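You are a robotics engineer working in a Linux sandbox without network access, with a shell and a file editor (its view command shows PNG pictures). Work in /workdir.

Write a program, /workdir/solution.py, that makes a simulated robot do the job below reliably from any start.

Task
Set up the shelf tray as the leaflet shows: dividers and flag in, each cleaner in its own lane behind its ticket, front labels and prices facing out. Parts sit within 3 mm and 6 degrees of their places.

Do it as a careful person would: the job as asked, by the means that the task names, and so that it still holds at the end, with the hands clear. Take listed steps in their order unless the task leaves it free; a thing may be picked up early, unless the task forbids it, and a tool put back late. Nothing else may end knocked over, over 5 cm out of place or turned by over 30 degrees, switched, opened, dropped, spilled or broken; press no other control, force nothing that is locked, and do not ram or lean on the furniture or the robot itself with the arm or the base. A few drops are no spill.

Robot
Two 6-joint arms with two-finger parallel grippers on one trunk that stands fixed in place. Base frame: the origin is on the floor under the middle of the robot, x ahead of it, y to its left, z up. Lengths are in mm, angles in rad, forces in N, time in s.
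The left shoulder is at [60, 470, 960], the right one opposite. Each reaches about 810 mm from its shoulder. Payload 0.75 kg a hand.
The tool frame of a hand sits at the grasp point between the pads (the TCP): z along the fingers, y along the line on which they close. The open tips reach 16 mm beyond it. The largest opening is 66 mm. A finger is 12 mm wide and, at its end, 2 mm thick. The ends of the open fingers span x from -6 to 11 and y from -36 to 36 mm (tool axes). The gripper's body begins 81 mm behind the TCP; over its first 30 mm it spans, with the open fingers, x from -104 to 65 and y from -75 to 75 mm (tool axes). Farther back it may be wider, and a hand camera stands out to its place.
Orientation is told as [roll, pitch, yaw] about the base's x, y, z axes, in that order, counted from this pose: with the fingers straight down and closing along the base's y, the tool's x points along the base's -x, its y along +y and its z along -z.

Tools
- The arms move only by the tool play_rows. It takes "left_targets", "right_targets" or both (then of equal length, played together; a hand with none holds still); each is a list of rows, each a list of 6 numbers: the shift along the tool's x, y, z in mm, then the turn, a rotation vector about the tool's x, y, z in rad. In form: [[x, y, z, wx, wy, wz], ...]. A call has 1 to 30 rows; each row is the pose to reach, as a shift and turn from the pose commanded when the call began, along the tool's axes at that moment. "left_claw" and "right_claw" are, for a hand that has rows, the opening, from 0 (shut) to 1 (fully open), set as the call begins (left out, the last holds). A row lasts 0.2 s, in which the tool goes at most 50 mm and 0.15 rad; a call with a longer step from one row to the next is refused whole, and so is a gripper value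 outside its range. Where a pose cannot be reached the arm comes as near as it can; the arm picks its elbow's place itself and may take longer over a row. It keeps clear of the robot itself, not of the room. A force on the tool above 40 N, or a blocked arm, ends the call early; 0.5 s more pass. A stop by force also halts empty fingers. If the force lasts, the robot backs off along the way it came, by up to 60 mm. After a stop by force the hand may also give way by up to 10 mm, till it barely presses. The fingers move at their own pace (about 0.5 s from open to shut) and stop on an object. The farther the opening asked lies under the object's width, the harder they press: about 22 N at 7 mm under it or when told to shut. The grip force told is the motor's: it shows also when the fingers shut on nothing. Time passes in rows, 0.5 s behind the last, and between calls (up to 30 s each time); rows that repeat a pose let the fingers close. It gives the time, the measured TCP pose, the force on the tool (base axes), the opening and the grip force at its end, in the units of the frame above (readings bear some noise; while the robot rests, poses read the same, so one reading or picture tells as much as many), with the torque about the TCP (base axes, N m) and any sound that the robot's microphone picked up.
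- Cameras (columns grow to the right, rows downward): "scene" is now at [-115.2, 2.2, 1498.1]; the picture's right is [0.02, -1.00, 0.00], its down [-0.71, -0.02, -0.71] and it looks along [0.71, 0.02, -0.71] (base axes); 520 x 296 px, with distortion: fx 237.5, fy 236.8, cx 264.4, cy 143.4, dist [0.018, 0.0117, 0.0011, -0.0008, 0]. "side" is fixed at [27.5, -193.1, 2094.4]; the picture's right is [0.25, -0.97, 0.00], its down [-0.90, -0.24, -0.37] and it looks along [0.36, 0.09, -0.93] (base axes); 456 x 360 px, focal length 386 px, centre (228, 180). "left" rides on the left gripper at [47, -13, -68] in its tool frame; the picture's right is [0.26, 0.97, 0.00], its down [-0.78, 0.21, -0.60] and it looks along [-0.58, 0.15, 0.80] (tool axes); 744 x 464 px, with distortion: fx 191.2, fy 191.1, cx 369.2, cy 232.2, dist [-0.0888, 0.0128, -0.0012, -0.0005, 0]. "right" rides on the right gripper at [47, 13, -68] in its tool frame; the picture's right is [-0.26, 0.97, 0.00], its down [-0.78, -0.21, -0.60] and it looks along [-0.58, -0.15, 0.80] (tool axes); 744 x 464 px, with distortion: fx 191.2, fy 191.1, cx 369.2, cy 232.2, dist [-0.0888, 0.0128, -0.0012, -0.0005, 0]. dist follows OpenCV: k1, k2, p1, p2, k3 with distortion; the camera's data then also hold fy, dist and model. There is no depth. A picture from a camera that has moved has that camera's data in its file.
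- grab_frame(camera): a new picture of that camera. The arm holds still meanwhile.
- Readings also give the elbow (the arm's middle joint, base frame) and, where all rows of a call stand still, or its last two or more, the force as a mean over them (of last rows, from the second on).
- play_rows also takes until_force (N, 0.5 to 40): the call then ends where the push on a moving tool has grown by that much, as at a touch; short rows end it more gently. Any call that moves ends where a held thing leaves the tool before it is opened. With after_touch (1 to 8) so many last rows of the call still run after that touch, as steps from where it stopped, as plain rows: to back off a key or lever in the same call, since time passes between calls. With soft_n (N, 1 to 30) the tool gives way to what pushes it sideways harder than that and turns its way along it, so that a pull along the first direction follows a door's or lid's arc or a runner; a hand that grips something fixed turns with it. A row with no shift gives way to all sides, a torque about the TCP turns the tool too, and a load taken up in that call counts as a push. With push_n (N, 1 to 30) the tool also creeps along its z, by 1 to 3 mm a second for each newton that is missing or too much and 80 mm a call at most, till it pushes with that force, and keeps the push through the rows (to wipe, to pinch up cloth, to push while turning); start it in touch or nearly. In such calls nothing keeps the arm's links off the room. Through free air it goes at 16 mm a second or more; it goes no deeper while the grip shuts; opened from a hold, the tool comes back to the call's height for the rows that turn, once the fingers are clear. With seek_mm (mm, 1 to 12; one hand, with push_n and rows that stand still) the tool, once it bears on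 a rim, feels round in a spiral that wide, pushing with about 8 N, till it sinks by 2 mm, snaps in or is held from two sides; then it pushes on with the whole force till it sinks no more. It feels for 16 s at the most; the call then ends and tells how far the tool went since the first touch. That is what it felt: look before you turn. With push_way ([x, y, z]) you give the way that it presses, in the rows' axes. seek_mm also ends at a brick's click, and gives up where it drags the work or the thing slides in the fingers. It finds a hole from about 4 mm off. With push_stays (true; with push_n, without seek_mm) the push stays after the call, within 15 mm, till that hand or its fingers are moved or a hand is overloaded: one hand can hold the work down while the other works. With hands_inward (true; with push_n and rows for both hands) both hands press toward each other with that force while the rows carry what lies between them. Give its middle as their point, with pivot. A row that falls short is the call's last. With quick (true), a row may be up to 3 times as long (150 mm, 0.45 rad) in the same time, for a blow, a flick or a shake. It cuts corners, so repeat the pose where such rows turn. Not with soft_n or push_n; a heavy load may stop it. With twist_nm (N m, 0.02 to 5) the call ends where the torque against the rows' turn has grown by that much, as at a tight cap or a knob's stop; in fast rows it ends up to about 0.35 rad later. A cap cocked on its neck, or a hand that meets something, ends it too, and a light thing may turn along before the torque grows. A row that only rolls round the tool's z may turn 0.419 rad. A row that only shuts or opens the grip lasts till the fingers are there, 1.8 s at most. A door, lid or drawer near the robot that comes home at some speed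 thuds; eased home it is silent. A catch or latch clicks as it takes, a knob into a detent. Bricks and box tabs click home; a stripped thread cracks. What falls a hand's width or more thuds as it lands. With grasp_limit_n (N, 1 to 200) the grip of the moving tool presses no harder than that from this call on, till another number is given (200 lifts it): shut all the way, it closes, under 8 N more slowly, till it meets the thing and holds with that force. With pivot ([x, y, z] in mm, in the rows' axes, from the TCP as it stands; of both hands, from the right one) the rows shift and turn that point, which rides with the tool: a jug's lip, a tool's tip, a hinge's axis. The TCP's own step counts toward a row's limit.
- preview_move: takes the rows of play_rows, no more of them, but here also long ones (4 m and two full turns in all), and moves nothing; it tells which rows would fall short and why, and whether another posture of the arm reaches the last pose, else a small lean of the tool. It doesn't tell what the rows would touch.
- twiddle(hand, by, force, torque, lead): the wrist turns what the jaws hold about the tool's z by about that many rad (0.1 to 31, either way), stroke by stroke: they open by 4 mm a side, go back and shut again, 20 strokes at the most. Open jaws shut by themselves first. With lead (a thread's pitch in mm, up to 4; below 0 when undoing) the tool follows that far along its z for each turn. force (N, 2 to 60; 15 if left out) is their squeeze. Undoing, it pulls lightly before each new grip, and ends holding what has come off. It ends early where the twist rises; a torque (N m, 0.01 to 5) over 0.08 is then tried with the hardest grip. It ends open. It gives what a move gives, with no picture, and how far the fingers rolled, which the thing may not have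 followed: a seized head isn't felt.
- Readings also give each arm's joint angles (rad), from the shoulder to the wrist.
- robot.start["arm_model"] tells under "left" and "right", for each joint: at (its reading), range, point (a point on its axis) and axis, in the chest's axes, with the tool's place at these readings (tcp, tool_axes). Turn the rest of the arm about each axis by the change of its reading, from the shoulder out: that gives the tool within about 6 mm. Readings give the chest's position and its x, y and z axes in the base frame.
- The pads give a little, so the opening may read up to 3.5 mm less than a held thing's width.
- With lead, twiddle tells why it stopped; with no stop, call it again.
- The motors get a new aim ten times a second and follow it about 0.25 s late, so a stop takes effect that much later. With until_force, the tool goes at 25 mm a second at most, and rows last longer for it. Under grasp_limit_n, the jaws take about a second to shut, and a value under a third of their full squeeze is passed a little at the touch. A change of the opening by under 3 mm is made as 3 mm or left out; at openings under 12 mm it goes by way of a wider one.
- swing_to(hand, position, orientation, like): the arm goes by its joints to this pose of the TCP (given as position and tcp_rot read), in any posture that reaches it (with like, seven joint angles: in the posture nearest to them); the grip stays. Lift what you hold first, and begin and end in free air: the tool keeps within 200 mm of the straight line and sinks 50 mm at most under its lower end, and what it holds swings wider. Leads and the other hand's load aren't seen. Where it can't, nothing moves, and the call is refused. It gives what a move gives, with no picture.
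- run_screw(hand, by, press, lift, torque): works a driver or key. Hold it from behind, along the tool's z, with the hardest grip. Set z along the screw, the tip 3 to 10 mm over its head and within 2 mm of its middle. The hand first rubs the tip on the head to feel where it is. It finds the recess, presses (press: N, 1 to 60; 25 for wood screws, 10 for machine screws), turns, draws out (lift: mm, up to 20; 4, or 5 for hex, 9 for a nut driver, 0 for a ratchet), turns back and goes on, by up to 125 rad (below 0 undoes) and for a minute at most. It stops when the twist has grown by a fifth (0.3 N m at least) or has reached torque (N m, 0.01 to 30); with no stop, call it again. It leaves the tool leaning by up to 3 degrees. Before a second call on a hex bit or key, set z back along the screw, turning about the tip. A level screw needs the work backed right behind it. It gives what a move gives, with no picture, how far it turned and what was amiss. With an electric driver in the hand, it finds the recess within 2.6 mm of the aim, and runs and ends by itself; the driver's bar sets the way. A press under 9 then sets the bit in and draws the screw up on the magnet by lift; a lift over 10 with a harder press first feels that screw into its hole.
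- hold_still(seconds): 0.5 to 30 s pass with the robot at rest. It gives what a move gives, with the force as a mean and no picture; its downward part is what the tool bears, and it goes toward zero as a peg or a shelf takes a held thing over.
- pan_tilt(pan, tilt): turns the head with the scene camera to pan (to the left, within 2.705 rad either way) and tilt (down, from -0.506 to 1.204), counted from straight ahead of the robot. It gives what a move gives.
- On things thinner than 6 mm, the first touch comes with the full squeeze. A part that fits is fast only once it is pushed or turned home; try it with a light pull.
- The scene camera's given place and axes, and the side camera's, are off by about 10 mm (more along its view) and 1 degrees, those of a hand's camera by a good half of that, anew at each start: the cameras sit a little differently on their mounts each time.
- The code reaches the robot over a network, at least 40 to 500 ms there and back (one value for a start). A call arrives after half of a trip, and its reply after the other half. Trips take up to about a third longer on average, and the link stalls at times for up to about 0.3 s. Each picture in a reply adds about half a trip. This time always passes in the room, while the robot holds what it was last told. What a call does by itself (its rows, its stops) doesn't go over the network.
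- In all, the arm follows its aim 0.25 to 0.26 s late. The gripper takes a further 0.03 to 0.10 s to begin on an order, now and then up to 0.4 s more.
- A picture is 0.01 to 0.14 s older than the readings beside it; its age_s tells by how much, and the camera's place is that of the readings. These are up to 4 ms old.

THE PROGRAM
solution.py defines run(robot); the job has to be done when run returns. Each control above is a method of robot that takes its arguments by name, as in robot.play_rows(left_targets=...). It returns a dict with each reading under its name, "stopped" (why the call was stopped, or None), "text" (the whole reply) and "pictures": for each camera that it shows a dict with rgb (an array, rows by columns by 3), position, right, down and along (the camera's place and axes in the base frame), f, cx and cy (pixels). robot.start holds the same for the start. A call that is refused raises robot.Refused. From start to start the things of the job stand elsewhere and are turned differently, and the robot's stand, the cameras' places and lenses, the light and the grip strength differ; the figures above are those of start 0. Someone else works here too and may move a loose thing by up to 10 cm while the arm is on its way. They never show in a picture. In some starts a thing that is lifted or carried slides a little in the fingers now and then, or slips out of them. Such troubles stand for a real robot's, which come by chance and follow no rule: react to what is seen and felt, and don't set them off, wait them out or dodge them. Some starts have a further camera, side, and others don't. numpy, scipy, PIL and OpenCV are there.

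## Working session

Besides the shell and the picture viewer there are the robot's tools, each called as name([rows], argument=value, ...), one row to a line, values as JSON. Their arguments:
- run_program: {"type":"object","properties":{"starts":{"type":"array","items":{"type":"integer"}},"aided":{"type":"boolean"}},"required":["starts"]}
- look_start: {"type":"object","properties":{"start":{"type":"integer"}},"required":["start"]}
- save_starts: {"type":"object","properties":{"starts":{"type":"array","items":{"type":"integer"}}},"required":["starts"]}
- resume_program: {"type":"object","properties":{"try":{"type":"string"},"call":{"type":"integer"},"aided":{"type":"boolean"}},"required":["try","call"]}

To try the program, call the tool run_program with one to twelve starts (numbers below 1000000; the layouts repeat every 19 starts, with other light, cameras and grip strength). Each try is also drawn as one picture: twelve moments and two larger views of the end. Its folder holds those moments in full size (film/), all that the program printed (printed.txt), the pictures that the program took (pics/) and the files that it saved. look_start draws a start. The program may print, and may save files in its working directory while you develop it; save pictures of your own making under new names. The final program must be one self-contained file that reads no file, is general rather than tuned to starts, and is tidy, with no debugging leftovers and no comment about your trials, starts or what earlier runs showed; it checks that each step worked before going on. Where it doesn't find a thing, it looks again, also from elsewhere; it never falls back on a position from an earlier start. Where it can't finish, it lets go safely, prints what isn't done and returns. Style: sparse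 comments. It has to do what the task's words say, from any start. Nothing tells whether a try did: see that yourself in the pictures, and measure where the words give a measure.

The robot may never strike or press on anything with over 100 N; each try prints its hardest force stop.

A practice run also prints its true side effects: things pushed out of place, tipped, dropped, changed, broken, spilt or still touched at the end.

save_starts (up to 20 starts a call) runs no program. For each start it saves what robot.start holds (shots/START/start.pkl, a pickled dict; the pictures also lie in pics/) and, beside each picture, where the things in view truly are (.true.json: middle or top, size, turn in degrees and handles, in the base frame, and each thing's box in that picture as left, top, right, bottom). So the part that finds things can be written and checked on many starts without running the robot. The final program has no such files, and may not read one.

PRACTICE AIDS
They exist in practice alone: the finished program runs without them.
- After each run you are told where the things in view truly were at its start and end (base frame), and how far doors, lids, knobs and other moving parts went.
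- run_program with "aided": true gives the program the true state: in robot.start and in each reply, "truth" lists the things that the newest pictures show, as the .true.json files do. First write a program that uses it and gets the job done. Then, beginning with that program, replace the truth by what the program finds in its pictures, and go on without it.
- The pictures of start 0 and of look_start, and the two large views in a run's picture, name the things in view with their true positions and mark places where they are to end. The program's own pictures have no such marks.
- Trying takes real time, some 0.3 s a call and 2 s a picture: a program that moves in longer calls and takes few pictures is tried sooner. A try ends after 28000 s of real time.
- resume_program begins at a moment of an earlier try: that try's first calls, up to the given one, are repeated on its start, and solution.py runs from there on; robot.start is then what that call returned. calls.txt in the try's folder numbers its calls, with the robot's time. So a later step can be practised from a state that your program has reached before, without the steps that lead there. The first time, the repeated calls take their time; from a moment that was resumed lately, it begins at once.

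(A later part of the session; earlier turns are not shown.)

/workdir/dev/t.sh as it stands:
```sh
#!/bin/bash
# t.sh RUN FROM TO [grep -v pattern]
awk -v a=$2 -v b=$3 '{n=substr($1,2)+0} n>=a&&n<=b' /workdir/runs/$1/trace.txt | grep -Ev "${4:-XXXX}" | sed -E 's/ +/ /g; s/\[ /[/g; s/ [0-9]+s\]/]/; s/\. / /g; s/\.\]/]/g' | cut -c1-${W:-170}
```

```bash
cd /workdir && dev/t.sh 013_start30 1 75 "glide" | cut -c1-180; python3 dev/moved.py 013 2>&1 | tail -30
```

```text
[2 p0] go left [225 520 1210] az10 t25u ok [0.1 -0.3 0.5 -0.1 -0.1 0.1] bow 1
[4 p0] go right [225 -520 1210] az-10 t25u ok [-0.4 -1.3 -1.9 0 0.2 -0.2] bow 1
[4 p0] OVERVIEW ['tray', 'holder', 'carton']
[6 p1] hunt tray True [400 18.1 876 ] -1 true-bel [-4 -22.1 0 -1.3]
[6 p1] hunt holder True [429 443.9 876 ] 2 
[6 p1] hunt carton True [417.7 -403.6 876 ] -2 
[7 p1] go left [266 398 1112] az-15 t35u ok [-0.4 0.9 -2.5 0.1 -0.1 -0.3] bow 1
[9 p2] go left [332 104 1079] az-45 t35u ok [0.4 0.1 0.5 -0.2 -0 -0 ] bow 1
[11 p3] go left [234 339 996] az15 t80u ok [0.3 0.2 -0.2 0.2 0.3 -0 ] bow 1
[12 p4] fit =0.96 mount [-9.9 1.1 13.1 0.1 -0.2 0.1]
[12 p4] fit tray L1=0.55 [-0.9 17.6 1.5 -0.9 1.3 1.3] 
[12 p4] fit holder L1=0.21 FAIL 
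[12 p4] fit tray L2=0.46 FAIL 
[12 p4] fit holder L2=0.31 FAIL 
[12 p4] fit tray L3=0.32 FAIL 
[12 p4] fit holder L3=0.32 JUMP L3=0.54 [9.7 -32.4 -1.5 -1.3 -0.3 -0.2] 
[12 p4] tickets True [array([-60., -61]), array([-105., 10]), array([-105., -61]), array([-60., 10])]
[13 p4] go left [225 520 1210] az10 t25u ok [0 -0.9 0.3 0 0 0.1] bow 1
[14 p4] go right [335 -64 1078] az45 t35u ok [-1.7 1.2 -1.9 -0.1 -0.4 -0.1] bow 1
[16 p5] go right [381 -460 1173] az45 t20u ok [2.4 0.6 1.3 -0.4 0.4 0.2] bow 1
[18 p6] go right [258 -418 1198] az0 t35u ok [-1.4 1.5 0.2 -0.3 -0.1 0.1] bow 1
[20 p7] go right [350 -313 1150] az-60 t35u ok [0.5 0.3 1.1 -0 -0.1 0.2] bow 1
[22 p8] go right [239 -418 1072] az0 t65u ok [0.5 0.7 -0.1 -0.6 -0.1 -0.1] bow 1
[23 p9] fit =0.98 mount [-3.2 -0.8 1.6 0 0.1 -0.1]
[23 p9] fit tray R4=0.44 FAIL 
[23 p9] fit carton R4=0.03 FAIL 
[23 p9] fit tray R5=0.69 [-11.5 -3.4 -3.1 0.1 2 -1.3] 
[23 p9] fit carton R5=0.31 FAIL 
[23 p9] fit tray R6=0.54 JUMP R6=0.65 [-1.9 -10.8 -7.1 -0.1 0.6 -1.8] 
[23 p9] fit carton R6=0.28 FAIL 
[23 p9] fit tray R7=None 
[23 p9] fit carton R7=0.39 FAIL 
[23 p9] fit tray R8=0.75 [7.5 -15.7 -22.5 -1.7 1.7 -1.1] 
[23 p9] fit carton R8=0.13 FAIL 
[23 p9] hunt toilet cleaner True [348.9 -540.1 879.8] -49 true-bel [1.1 -14.9 0.2 20.9]
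[23 p9] hunt bathroom cleaner True [369.9 -281.2 880.1] 4 true-bel [-2 -13.7 -0.1 -1.8]
[23 p9] hunt floor cleaner True [363.9 -378.2 879.7] -8 true-bel [-2.9 -10.7 0.3 -0.7]
[23 p9] hunt bleach True [357.3 -470 879.8] 69 true-bel [-3.3 -9.9 0.2 -2.8]
[23 p9] hunt toilet cleaner True [455.4 -292.8 880.3] 168 true-bel [-2.4 -12.2 -0.3 -0.2]
[23 p9] hunt bathroom cleaner True [445.2 -450.1 880 ] 74 true-bel [-3.2 -10.8 0 2 ]
[23 p9] hunt floor cleaner True [441.1 -537.4 880 ] 4 true-bel [-80 148.5 -0 -13 ]
[23 p9] hunt bleach True [449.7 -378.2 880 ] -166 true-bel [-2.7 -11.8 -0 122.3]
[23 p9] PLAN divider left [394 228 941] az3 t15u > [398 19 945] az-2 t15u stand tray [0 7.2] true-bel [-7.8 -7.9 0 -2.9] | tray true-bel [-0 -16.3 0.1 0.1]
[24 p9] go right [324 -135 1091] az60 t50u ok [-1.1 -0.3 0.2 0.1 0.2 0.3] bow 1
[25 p9] go left [394 228 989] az3 t15u ok [-0 -0.3 0.7 -0 0.3 -0.1] bow 1
[26 p10] fit holder L9=0.17 FAIL 
[26 p10] fit divider L9=0.16 JUMP L9=0.57 [-0.4 13.7 -1 -0.6 0.1 -3.2] 
[30 p11] fit holder L10=0.08 FAIL 
[30 p11] fit divider L10=0.6 [0.7 3.4 -0.1 1.6 0.1 0.4] 
[32 p11] grip left 0 -> 2.7
[34 p11] pick True gap 2.7
[36 p13] fit holder R11=0.05 L12=0.11 FAIL 
[36 p13] fit divider R11=0.3 L12=0.7 [0.4 -0.2 -0.9 0.3 -0.1 -0.1] 
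[36 p13] inspect False vs place [-12.4 225 46.8 1.4 0.4 2.2] sd [3.6 3 1.4 0.4 1.1 0.9] gap 2.7 true-bel [-5 14.9 0.3 -0.3] | tray true-bel [1.5 -17.4 0.1 -0.1]
[38 p13] go left [396 21 997] az-3 t15u ok [0.3 1.5 1.1 -0 0 -0.1] bow 1
[40 p15] fit tray R13=0.3 L14=0.1 JUMP R13=0.79 L14=0.3 [-9.4 -6.8 0.5 -0 -0 0.8] 
[40 p15] fit divider R13=0.09 L14=0.67 [0.1 -0 -0.3 0.1 -0 -0 ] 
[40 p15] inspect True vs place [9.8 8.1 50.3 0.1 0 -0.8] sd [4.6 2.8 2.2 0.4 1 0.6] gap 2.7 true-bel [3.1 14.5 0.8 0.9] | tray true-bel [12.2 -9.4 0.1 -0.9]
[43 p17] fit tray R15=0.78 L16=0.33 [0.2 -0.1 0 -0 0 0 ] 
[43 p17] fit divider R15=0.1 L16=0.57 [-0 -0 -0.2 0 0 -0 ] 
[43 p17] inspect True vs place [-3.6 0.9 37.2 -0 0.2 0.1] sd [4.6 2.7 2.3 0.4 1 0.6] gap 2.7 true-bel [3.5 12.6 0.8 -0.1] | tray true-bel [12.1 -9.2 0.1 -0.9]
[50 p17] foot [5.2 0.1 4.8]
[52 p19] fit tray R17=0.75 L18=0.33 [0.3 -0 0 -0 0 -0 ] 
[52 p19] fit divider R17=0.07 L18=0.19 JUMP R17=0.57 L18=0.23 [-19 0.5 17.5 0.3 8.3 0.7] 
[52 p19] inspect True vs place [-26.6 2.5 21.6 -0 7.6 1.3] sd [1.1 2.1 1.2 1.2 0.7 1 ] gap 2.7 true-bel [20.8 15.1 -21.5 -0.8] | tray true-bel [5.7 -4.6 0.1 -0.5]
[53 p19] foot [-20.9 -14.5 16.5]
[55 p21] fit tray R19=0.85 L20=0.16 [0.2 -0.1 0 0 0 -0 ] 
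[55 p21] fit divider R19=0.31 L20=0.04 JUMP R19=0.51 L20=0.05 [-2.2 1.7 16.7 1.5 -3.5 -1.8] 
[55 p21] inspect True vs place [-23.2 -11.5 33.3 0.2 -4.2 -3.4] sd [0.6 1.6 1.4 1.3 0.9 1.2] gap 4.2 true-bel [24.3 13.6 -33.2 4.9] | tray true-bel [5.6 -4.1 0.1 -0.6]
[62 p23] fit tray R21=0.8 L22=0.09 [0.1 0 0 0 0 0 ] 
[62 p23] fit divider R21=0.11 L22=0.01 FAIL 
[62 p23] inspect False vs place [-17.2 -11.9 37.8 -0.4 -0.6 -3.3] sd [1 1.7 1.6 1.3 1 1.2] gap 3.1 true-bel [23 13 -37.7 -1.2] | tray true-bel [5.4 -4.1 0.1 -0.6]
[62 p23] lower False
[63 p23] CHOOSE tray [0 79.2] False
[64 p23] go left [411 78 965] az-7 t20u ok [-7.1 1.1 -3.8 -0.2 -0.7 -0.7] bow 1
[65 p23] go right [232 21 1091] az15 t50u ok [0 1.2 -0.4 -0.4 -0 -0 ] bow 1
[67 p25] fit tray R23=0.88 L24=0.01 [-0.1 0.4 0 0 -0 0.1] 
[67 p25] fit divider R23=0.05 L24=0.22 JUMP R23=0.77 L24=0.05 [-5.3 1.6 2.8 0.9 -4.7 -3.1] 
[67 p25] inspect True vs place [1.1 4.9 60.9 0.9 -5.5 -2.4] sd [3.4 1.2 2.8 0.7 1.4 1.2] gap 2.7 true-bel [29.1 12.4 -31.8 3.8] | tray true-bel [5.1 -2.9 0.1 -0.6]
[73 p27] fit tray R25=0.89 L26=0.01 [0.1 -0 -0 0 -0 -0 ] 
[73 p27] fit divider R25=0.18 L26=0.13 FAIL 
[73 p27] inspect False vs place [-3.7 -4.6 53.2 -1.4 -1.4 0 ] sd [3.4 1.3 2.9 0.8 1.5 1.2] gap 3.1 true-bel [30.7 12.6 -53 4.4] | tray true-bel [5.1 -2.9 0.1 -0.6]
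[73 p27] lower False
[74 p27] CHOOSE holder [-50 -198] False
[75 p27] go left [417 234 956] az-3 t15u ok [30.2 -40.4 -10.6 3.7 0.4 5.8] bow 1
  73-77 yellow pr [ 8 18  0 -3] (while divider)
  73-77 shelf tra [-7 47  0 -1] (while divider)
  78-83 teal pric [-1  6  0  0] (while divider)
  78-83 offer fla [-2  6  0  0] (while divider)
  78-83 purple pr [-1  6  0  0] (while divider)
  78-83 green pri [-2  6  0  0] (while divider)
  78-83 yellow pr [-2  6  0  0] (while divider)
  78-83 shelf tra [-1  6  0  0] (while divider)
  125-131 teal pric [ 0  4  0 -1] (while divider)
  125-131 offer fla [ 1  3  0 -1] (while divider)
013_start32

013_start33

013_start34
  216-220 lane divi [ 0 -2  0  0] (while green)
013_start35

013_start36

013_start37

013_start42

013_start44

013_start46

013_start47
```

```bash
cd /workdir; ls; wc -l src/*.py
```

```text
build.sh
dev
pics
runs
shots
solution.py
src
start0
tmp
  142 src/a_geom.py
  111 src/b_solid.py
  123 src/c_models.py
   97 src/d_filter.py
  229 src/e_vision.py
   96 src/f_search.py
  259 src/g_arm.py
  224 src/h_world.py
  121 src/i_plan.py
  414 src/j_job.py
 1816 total
```

```bash
cd /workdir; cat src/j_*.py
```

```text
# ---------------------------------------------------------------- the job

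class Job(Planner):
    def go(self, arm, T, opening=None, bow=1):
        """Takes the tool to T round all that is known; the other arm makes way if need be."""
        points = [finger_skin(opening or arm.gap)] + ([put(arm.held.state, arm.held.skin)] if arm.held else [])
        for attempt in range(3):
            way = route(arm, T, arm.bow if arm.held else bow, self.room(), np.vstack(points))
            if way:
                if arm.follow(*way, **({arm.side + '_claw': opening / OPEN} if opening else {})):
                    return True
            elif attempt or arm.twin.held or T is HOME[arm.side] or not self.park(arm.twin):
                break
        return False

    def park(self, arm):
        return self.go(arm, HOME[arm.side], OPEN)

    def see(self, arms, *bodies):
        """Takes a picture with each arm. Returns, for each body, the pictures that bear it out."""
        shots = [self.shoot(arm) for arm in arms]
        return [self.match(shots, body) for body in bodies]

    def view(self, arm, targets, hidden, distance, tilt, used, liking=np.zeros_like, others=()):
        """Takes a hand camera to a good place to look from, other than those used already."""
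        for _ in range(3):
            T = self.viewpoint(arm, targets, hidden, [*others, arm.twin.balls(arm.twin.q)], distance, tilt, used, liking)
            if T is None:
                break
            used.append(T)
            if strides(np.array([arm.pose(), T]))[0] < 30 or self.go(arm, T, OPEN):
                return True
        return False

    # ---- finding things

    def overview(self, anchors):
        """Finds the tray, the holder or the carton with the head camera, turning the head if one is missing."""
        for pan, tilt in ((0, .8), (.3, .75), (-.3, .75), (0, 1.), (0, .6)):
            self.robot.pan_tilt(pan=pan, tilt=tilt)
            shot = self.shoot()
            for body in [body for body in (self.tray, self.holder, self.carton) if body not in anchors and body in self.known]:
                self.match([shot], body)
            for body in list(anchors):
                areas = [np.array([430, y, TABLE_Z]) for y in {self.tray: (50, -330, 450), self.holder: (450, 50, -330),
                                                                self.carton: (-330, 50, 450)}[body]]
                if any(self.hunt([shot], body, None, middle, (210, 300)) for middle in areas):
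                    anchors.remove(body)
            if not anchors:
                return
        raise Stuck('the ' + anchors[0].name + ' is not to be seen')

    def tour(self, arm, stops):
        """Pictures from some (point, half sizes, distance, tilt, azimuth); the first time they also give the mount."""
        shots, used = [], []
        for middle, size, distance, tilt, azimuth in stops:
            targets = middle + np.array(list(itertools.product(*[(-s, s) for s in size])))
            if self.view(arm, targets, None, distance, tilt, used, lambda a: -((np.degrees(a) - azimuth) / 30) ** 2):
                shots.append(self.shoot(arm))
        arm.calibrated = arm.calibrated or self.calibrate(arm, shots)
        for shot in shots:
            for body in (self.tray, self.holder if arm is self.left else self.carton):
                self.match([shot], body)
        return shots

    def survey(self):
        unknown = self.bar(frame((0, 0, TABLE_Z)), (250, 800), (-800, 800), 200)
        for arm in self.arms:
            arm.rest()
            if not self.park(arm):
                raise Stuck('an arm cannot leave its starting place')
        self.overview([self.tray, self.holder, self.carton])
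        self.barred.remove(unknown)
        load = self.bar(self.carton.pose(), (-90, 90), (-175, 175), 195)
        self.keep_out()
        tray, holder, carton = (put(body.pose(), p) for body, p in (
            (self.tray, (0, 0, 45)), (self.holder, (-70, -80, 85)), (self.carton, (0, 0, 110))))
        for turn_ in (0, 25, -25):
            shots = self.tour(self.left, [(holder, (30, 60, 5), 250, 30, -15 + turn_), (tray, (50, 90, 5), 260, 35, -40 + turn_),
                                          (holder, (30, 60, 5), 200, 55, turn_)])
            if self.left.calibrated and self.name_tickets(shots):
                break
        else:
            raise Stuck('the tickets cannot be told apart')
        self.park(self.left)
        for turn_ in (0, 20, -20):
            shots = self.tour(self.right, [(tray, (50, 90, 5), 260, 35, 40 + turn_)] + [
                (carton, (40, 110, 5), 270, tilt, azimuth + turn_) for tilt, azimuth in ((15, 45), (12, 0), (15, -45), (45, 5))])
            for part in self.bottles[::2] + self.bottles[1::2]:
                if part not in self.known:
                    self.hunt(shots[1:], part, self.carton, put(self.carton.pose(), (0, 0, 4)), (110, 200), 5)
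            if self.right.calibrated and all(part in self.known for part in self.bottles):
                self.barred.remove(load)
                self.keep_out()
                return
        raise Stuck('not all cleaners are to be seen')

    def keep_out(self):
        """Bars the space behind the holder, the tray and the carton, where the leaflet and the shelf are."""
        self.barred = [body for body in self.barred if body.shape.low[0] < 0]
        self.bar(self.holder.pose(), (44, 300), (-300, 220), 320)
        self.bar(self.carton.pose(), (94, 300), (-330, -30), 300)
        self.bar(self.tray.pose(), (100, 215), (-400, 400), 40)
        self.bar(self.tray.pose(), (215, 500), (-900, 900), 500)

    def name_tickets(self, shots):
        """Tells the tickets by their colours and puts them in the order of the lanes."""
        rim = [(-2, y, z) for y in (-28.7, 28.7) for z in range(22, 48, 4)]
        rim += [(x, y, z) for y in range(-24, 25, 6) for x, z in ((-2, 48), (-2, 18.5), (0, 50))]
        costs = []
        for part in self.tickets:
            P, tones = put(part.pose(), rim), []
            for shot in shots:
                uv = shot.pixel(P)
                seen = shot.inside(uv) & (shot.cast(P)[1] == shot.bodies.index(part))
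                tones += list(tone(shot.read(uv[None])[0])[seen])
            if len(tones) < 15:
                return False
            costs.append(np.mean(np.minimum(unlike(np.array(tones)[:, None], tone(np.float32(list(TICKETS.values())))), 4), 0))
        order = min(itertools.permutations(range(4)), key=lambda order: sum(costs[k][n] for n, k in enumerate(order)))
        self.tickets = [self.tickets[k] for k in order]
        for part, (name, colour) in zip(self.tickets, TICKETS.items()):
            part.name, part.shape = name + ' ticket', Shape(ticket_pieces(colour))
        return True

    def regain(self, anchor):
        """Finds an anchor anew with the head camera."""
        for arm in self.arms:
            if not arm.held:
                self.park(arm)
        self.overview([anchor])
        self.keep_out()

    def find(self, part):
        """Looks for a part from several sides, and for what it stands in, until its pose is confirmed."""
        anchor, used, shots = part.parent, [], []
        arm = min(self.arms, key=lambda arm: norm(part.pose()[:2, 3] - SHOULDER[arm.side][:2]))
        for attempt in range(5):
            targets = put(part.pose(), part.skin[::len(part.skin) // 20])
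            if not self.view(arm, targets, part, 230 + 25 * attempt, (40, 20, 55)[attempt % 3], used):
                arm = arm.twin
                continue
            shots = [self.shoot(arm)] + shots[:3]
            based, found = self.match(shots[:1], anchor), self.match(shots[:1], part)
            if not based and not found:
                self.regain(anchor)
                shots = []
            elif not found and part.kind == 'bottle' and len(shots) > 1:
                found = self.hunt(shots, part, anchor, part.pose()[:3, 3], (125, 125))
            if found and (part.kind != 'bottle' or self.sure(part) or attempt > 0):
                return
        raise Stuck('it is not to be seen')

    # ---- handling

    def post(self, arm, part, place, grasp, bow, used):
        """Takes the free hand to where it can watch a part being set down: for a bottle, across the other hand's view."""
        def liking(azimuth):
            edge_on = np.sin(azimuth - heading(poses[0])) ** 4 * (part.name != 'bleach')
            return -(part.kind == 'bottle') * (edge_on + (own[0] * np.cos(azimuth) + own[1] * np.sin(azimuth)) ** 2)

        rise = self.rise(part, place.anchor)
        poses = [place.pose(0), place.pose(rise)] + ([] if arm.held else [part.pose(), shifted(part.pose(), rise * UP)])
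        own = unit((poses[0] @ grasp @ arm.camera.state - poses[0])[:3, 3] * (1, 1, .3))
        others = [arm.balls(q) for q in arm.angles(np.array(poses) @ grasp, bow) if np.isfinite(q).all()]
        others += [(put(T, part.balls[:, :3]), part.balls[:, 3]) for T in poses]
        low = part.skin[part.skin[:, 2] < 110]
        targets = put(place.pose(12 if part.kind == 'bottle' else part.depth + 4), low[::len(low) // 24])
        self.view(arm.twin, targets, part, 215 if part.kind == 'bottle' else 185, 45, used, liking, others)

    def pick(self, arm, part, grasp, bow):
        """Takes hold of a part and lifts it clear. False if it is not where it was believed or is not caught."""
        def tool(share):
            return part.pose() @ shifted(grasp, share * part.away(grasp))

        def miss():
            return (inv(tool(0)) @ arm.pose() @ np.r_[PINCH, 1])[:3] - PINCH

        anchor = part.parent
        if not self.go(arm, tool(1), part.opening, bow):
            return False
        part.loosen(spread((.7, .7, 0), (0, 0, 1)) if part.kind == 'bottle' else SEATED)
        if not self.see([arm], anchor, part)[1]:
            return False
        for share in (.75, .3, .08):
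            arm.glide(tool(share), 12)
        self.see([arm], anchor, part)
        for _ in range(4):
            arm.glide(tool(0))
            if (np.abs(miss()) < (1.5, .7, 1.5)).all():
                break
        if norm(miss()) < 5:
            arm.grip(0)
        if abs(arm.gap - part.width) > (1.6 if part.width < 4 else 5):
            arm.grip(part.opening)
            arm.glide(tool(1), 12)
            return False
        pads, twist = frame(put(grasp, PINCH), np.c_[np.cross(grasp[:3, 1], UP), grasp[:3, 1], UP]), part.kind == 'bottle'
        part.pass_to(arm)
        part.loosen(spread((.7, 5, .7), (4, 1, 1.2 if twist else 4)), pads)
        part.pin(inv(grasp), spread((1e3, .35, 1e3), (.7, 1e3, 1e3 if twist else .7)), pads)
        arm.held = part
        arm.fade(150)
        start = arm.pose()
        for height in (8, self.rise(part, anchor)):
            arm.glide(shifted(start, height * UP), 9, touching=True)
        anchor.loosen(spread((1.5, 1.5, 0), (0, 0, .6)) * (1 if anchor is self.holder else .3))
        return True

    def inspect(self, arm, part, anchor):
        """Measures a held part and an anchor with both hand cameras. True if both were seen."""
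        if arm.gap < .45 * part.width:
            arm.held = None
            raise Stuck('it slipped out of the hand')
        part.loosen(spread((.4, .1, .4), (.15, .5, .15)), inv(part.state) @ frame(PINCH))
        return all(self.see([arm.twin, arm], anchor, part))

    def hang(self, arm, place, height, aside=(0, 0), speed=8, touching=False):
        return arm.glide(place.pose(height, aside) @ inv(arm.held.state), speed, touching)

    def steer(self, arm, place, height, within, aside=(0, 0)):
        for k in range(4):
            self.hang(arm, place, height - .4 * k, aside)
            if (np.abs(place.miss(arm.held)[:, :2] - aside) < within).all():
                break

    def insert(self, arm, part, place):
        """Puts a hovering plate or stem into its slot. A divider enters short of the back stop and slides up to it."""
        mouth, short = part.depth, np.array([-3.5 * (part.kind == 'divider') * np.cos(heading(place.T)), 0])
        for _ in range(3):
            self.steer(arm, place, mouth + 9, 2, short)
            if not self.inspect(arm, part, place.anchor):
                break
            self.steer(arm, place, mouth + 4.5, (2, .8) if short.any() else .9, short)
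            for height in (mouth - 3, mouth - 8):
                self.hang(arm, place, height, short, 4, True)
            if place.miss(part)[:, 2].min() > mouth - 3:
                continue
            for height in (mouth - 9, 8) if short.any() else ():
                self.hang(arm, place, height, -.15 * short, 4, True)
            for press in (2, 7):
                self.hang(arm, place, -press, speed=5, touching=True)
                seen, miss = self.inspect(arm, part, place.anchor), place.miss(part)
                if not seen or miss[:, 2].min() < 2:
                    break
            if seen and miss[:, 2].min() < 2.5 and miss[:, 2].max() < 7 and norm(miss[:, :2]).max() < 3:
                return True
            self.hang(arm, place, mouth + 7, speed=6, touching=True)
        return False

    def stand(self, arm, part, place):
        """Stands a hovering bottle down, over and over until it lands close enough to its place."""
        rise, care, aside = self.rise(part, place.anchor), 1 if place.final else 2.5, np.zeros(2)
        self.steer(arm, place, rise - 3, 2.5)
        self.hang(arm, place, rise / 2, speed=12)
        self.steer(arm, place, 9, 2)
        for attempt in range(4):
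            if not attempt and not self.inspect(arm, part, place.anchor):
                break
            for k in range(7):
                for height in (5, -3 - 2 * attempt * (place.miss(part)[:, 2].min() > 1)):
                    self.hang(arm, place, height, aside, 5, True)
                miss = place.miss(part)
                if norm(miss[:, :2].mean(0)) < care * (.6 + .1 * k):
                    break
                aside = np.clip(aside - .35 * miss[:, :2].mean(0), -2, 2)
            seen, miss = self.inspect(arm, part, place.anchor), place.miss(part)
            if not seen:
                break
            if (miss[:, 2].min() < 1.5 and miss[:, 2].max() < 5 and norm(miss[:, :2].mean(0)) < care * (1.1 + .25 * attempt)
                    and abs(heading(inv(place.pose()) @ part.pose())) < rad(care * (2 + .5 * attempt))):
                return True
        return False

    def release(self, arm, part, place):
        grasp = inv(part.state)
        arm.grip(part.opening)
        arm.held = None
        arm.fade(150)
        part.pass_to(place.anchor)
        place.anchor.loosen(spread((.4, .4, 0), (0, 0, .15)))
        part.loosen(spread((.7, .7, 20), (20, 20, 1.2)))
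        part.pin(upright(*part.state[:2, 3], place.T[2, 3], heading(part.state)),
                 spread((1e3, 1e3, .2), (.15, .15, 1e3)) if part.kind == 'bottle' else spread((1e3, 1e3, 1.5), (1.2, 1.2, 1e3)))
        start = arm.pose()
        for share in (.3, 1):
            arm.glide(shifted(start, share * place.pose()[:3, :3] @ part.away(grasp)), 10, True)
        if not self.see([arm.twin, arm], place.anchor, part)[1]:
            self.find(part)
        if part.kind != 'bottle' and place.has(part, 2):
            part.pin(place.T, SEATED)

    def carry(self, arm, part, place, left, grasp):
        """Takes a held part to a place and sets it down there, or else at the next best one, which it returns."""
        def shifted_in_hand():
            return strides(np.array([inv(part.state), grasp]))[0] > 35

        used = []
        self.inspect(arm, part, next(iter(left)).anchor)
        for attempt in range(8):
            if attempt or shifted_in_hand():
                place, grasp = self.choose(arm, part, left), inv(part.state)
            rise = self.rise(part, place.anchor)
            if self.go(arm, place.pose(rise) @ inv(part.state)):
                self.post(arm, part, place, inv(part.state), arm.bow, used)
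                if not self.inspect(arm, part, place.anchor):
                    if attempt % 2:
                        self.regain(place.anchor)
                elif shifted_in_hand():
                    continue
                elif (self.stand if part.kind == 'bottle' else self.insert)(arm, part, place):
                    self.release(arm, part, place)
                    return place
                else:
                    self.hang(arm, place, rise, speed=10, touching=True)
            left[place] += 1.2 * HOP
        raise Stuck('it does not go into its place')

    def let_go(self, arm):
        """Lowers what a hand still holds onto whatever lies below it, and opens the hand."""
        part, others = arm.held, [body for body in self.known if body is not arm.held]
        P = put(part.pose(), part.skin)
        for drop in np.arange(0, P[:, 2].min() - TABLE_Z + 2, 2):
            if min(body.shape.distance(put(inv(body.pose()), P - drop * UP), 5).min() for body in others) < 0:
                break
        start = arm.pose()
        arm.glide(shifted(start, -drop * UP), 5, True)
        arm.grip(part.opening)
        arm.held = None
        part.pass_to(None)
        arm.glide(shifted(arm.pose(), 50 * UP), 8, True)

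    def bring(self, part, goal):
        """Takes a part to its goal, by way of stands if one grasp won't do."""
        within = 1.7
        if part.kind == 'bottle' and not self.sure(part):
            self.find(part)
        for _ in range(10):
            if self.left.reply['time_s'] > PATIENCE:
                break
            arm, k, place, left = self.plan(part, goal)
            grasp, left = part.grasps[k], {Place(part.parent, part.state): 4 * HOP, **left}
            self.post(arm, part, place, grasp, part.bows[k], [])
            if not self.pick(arm, part, grasp, part.bows[k]):
                part.costs[k] += 2
                self.find(part)
                continue
            reached = self.carry(arm, part, place, left, grasp)
            if goal.has(part, within):
                return
            part.costs[k] += 1 if reached is place else 3
            within = min(within + .35 * (reached is goal), 2.7)
        raise Stuck('it does not stay in its place')

    def steps(self):
        """Each part with its place, in the leaflet's order; within a step, the far places first."""
        for part, y in zip(self.dividers[::-1], SLOTS[::-1]):
            yield part, (0, y)
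        for part, y in zip(self.tickets[::-1], LANES[::-1]):
            yield part, (POCKET_X, y)
        yield self.flag, (SOCKET_X, 0)
        for row in (0, 1):
            for (name, kind), y in zip(CLEANERS.items(), LANES):
                waiting = [part for part in self.bottles if part.name == name and part not in self.done]
                yield min(waiting, key=lambda part: part.pose()[0, 3]), (kind['places'][row], y)

    def review(self):
        """Looks at the tray from both sides. Returns the parts that are not in their places."""
        shots = []
        for arm, side in ((self.left, 1), (self.right, -1)):
            used = []
            for y, tilt in ((90, 50), (0, 35)):
                targets = put(self.tray.pose(), list(itertools.product((-85, 0), (side * y - 60, side * y + 60), (60, 120))))
                if self.view(arm, targets, None, 230, tilt, used):
                    shots.append(self.shoot(arm))
            self.park(arm)
        if not self.match(shots, self.tray):
            self.regain(self.tray)
            return self.review() if self.left.reply['time_s'] < PATIENCE else list(self.done)
        return [part for part, goal in self.done.items()
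                if not self.match(shots, part) and part.kind != 'divider' or not goal.has(part, 2.6)]

    def work(self):
        self.survey()
        for part, (x, y) in self.steps():
            goal = Place(self.tray, upright(x, y, FLOOR_Z), final=True)
            self.bring(part, goal)
            self.done[part] = goal
        for last in (False, True):
            amiss = {part: self.done.pop(part) for part in self.review()}
            if not amiss or last:
                break
            for part, goal in amiss.items():
                self.find(part)
                if not goal.has(part, 2.4):
                    self.bring(part, goal)
                self.done[part] = goal


def run(robot):
    job, why = Job(robot), 'not seen in place at the end'
    try:
        job.work()
    except Stuck as stuck:
        why = stuck
    for arm in job.arms:
        if arm.held:
            job.let_go(arm)
    for arm in job.arms:
        job.park(arm)
    undone = [part.name for part in job.dividers + job.tickets + [job.flag] + job.bottles if part not in job.done]
    print(f'Not done: {", ".join(undone)} ({why}).' if undone else 'The tray is set up.')
```

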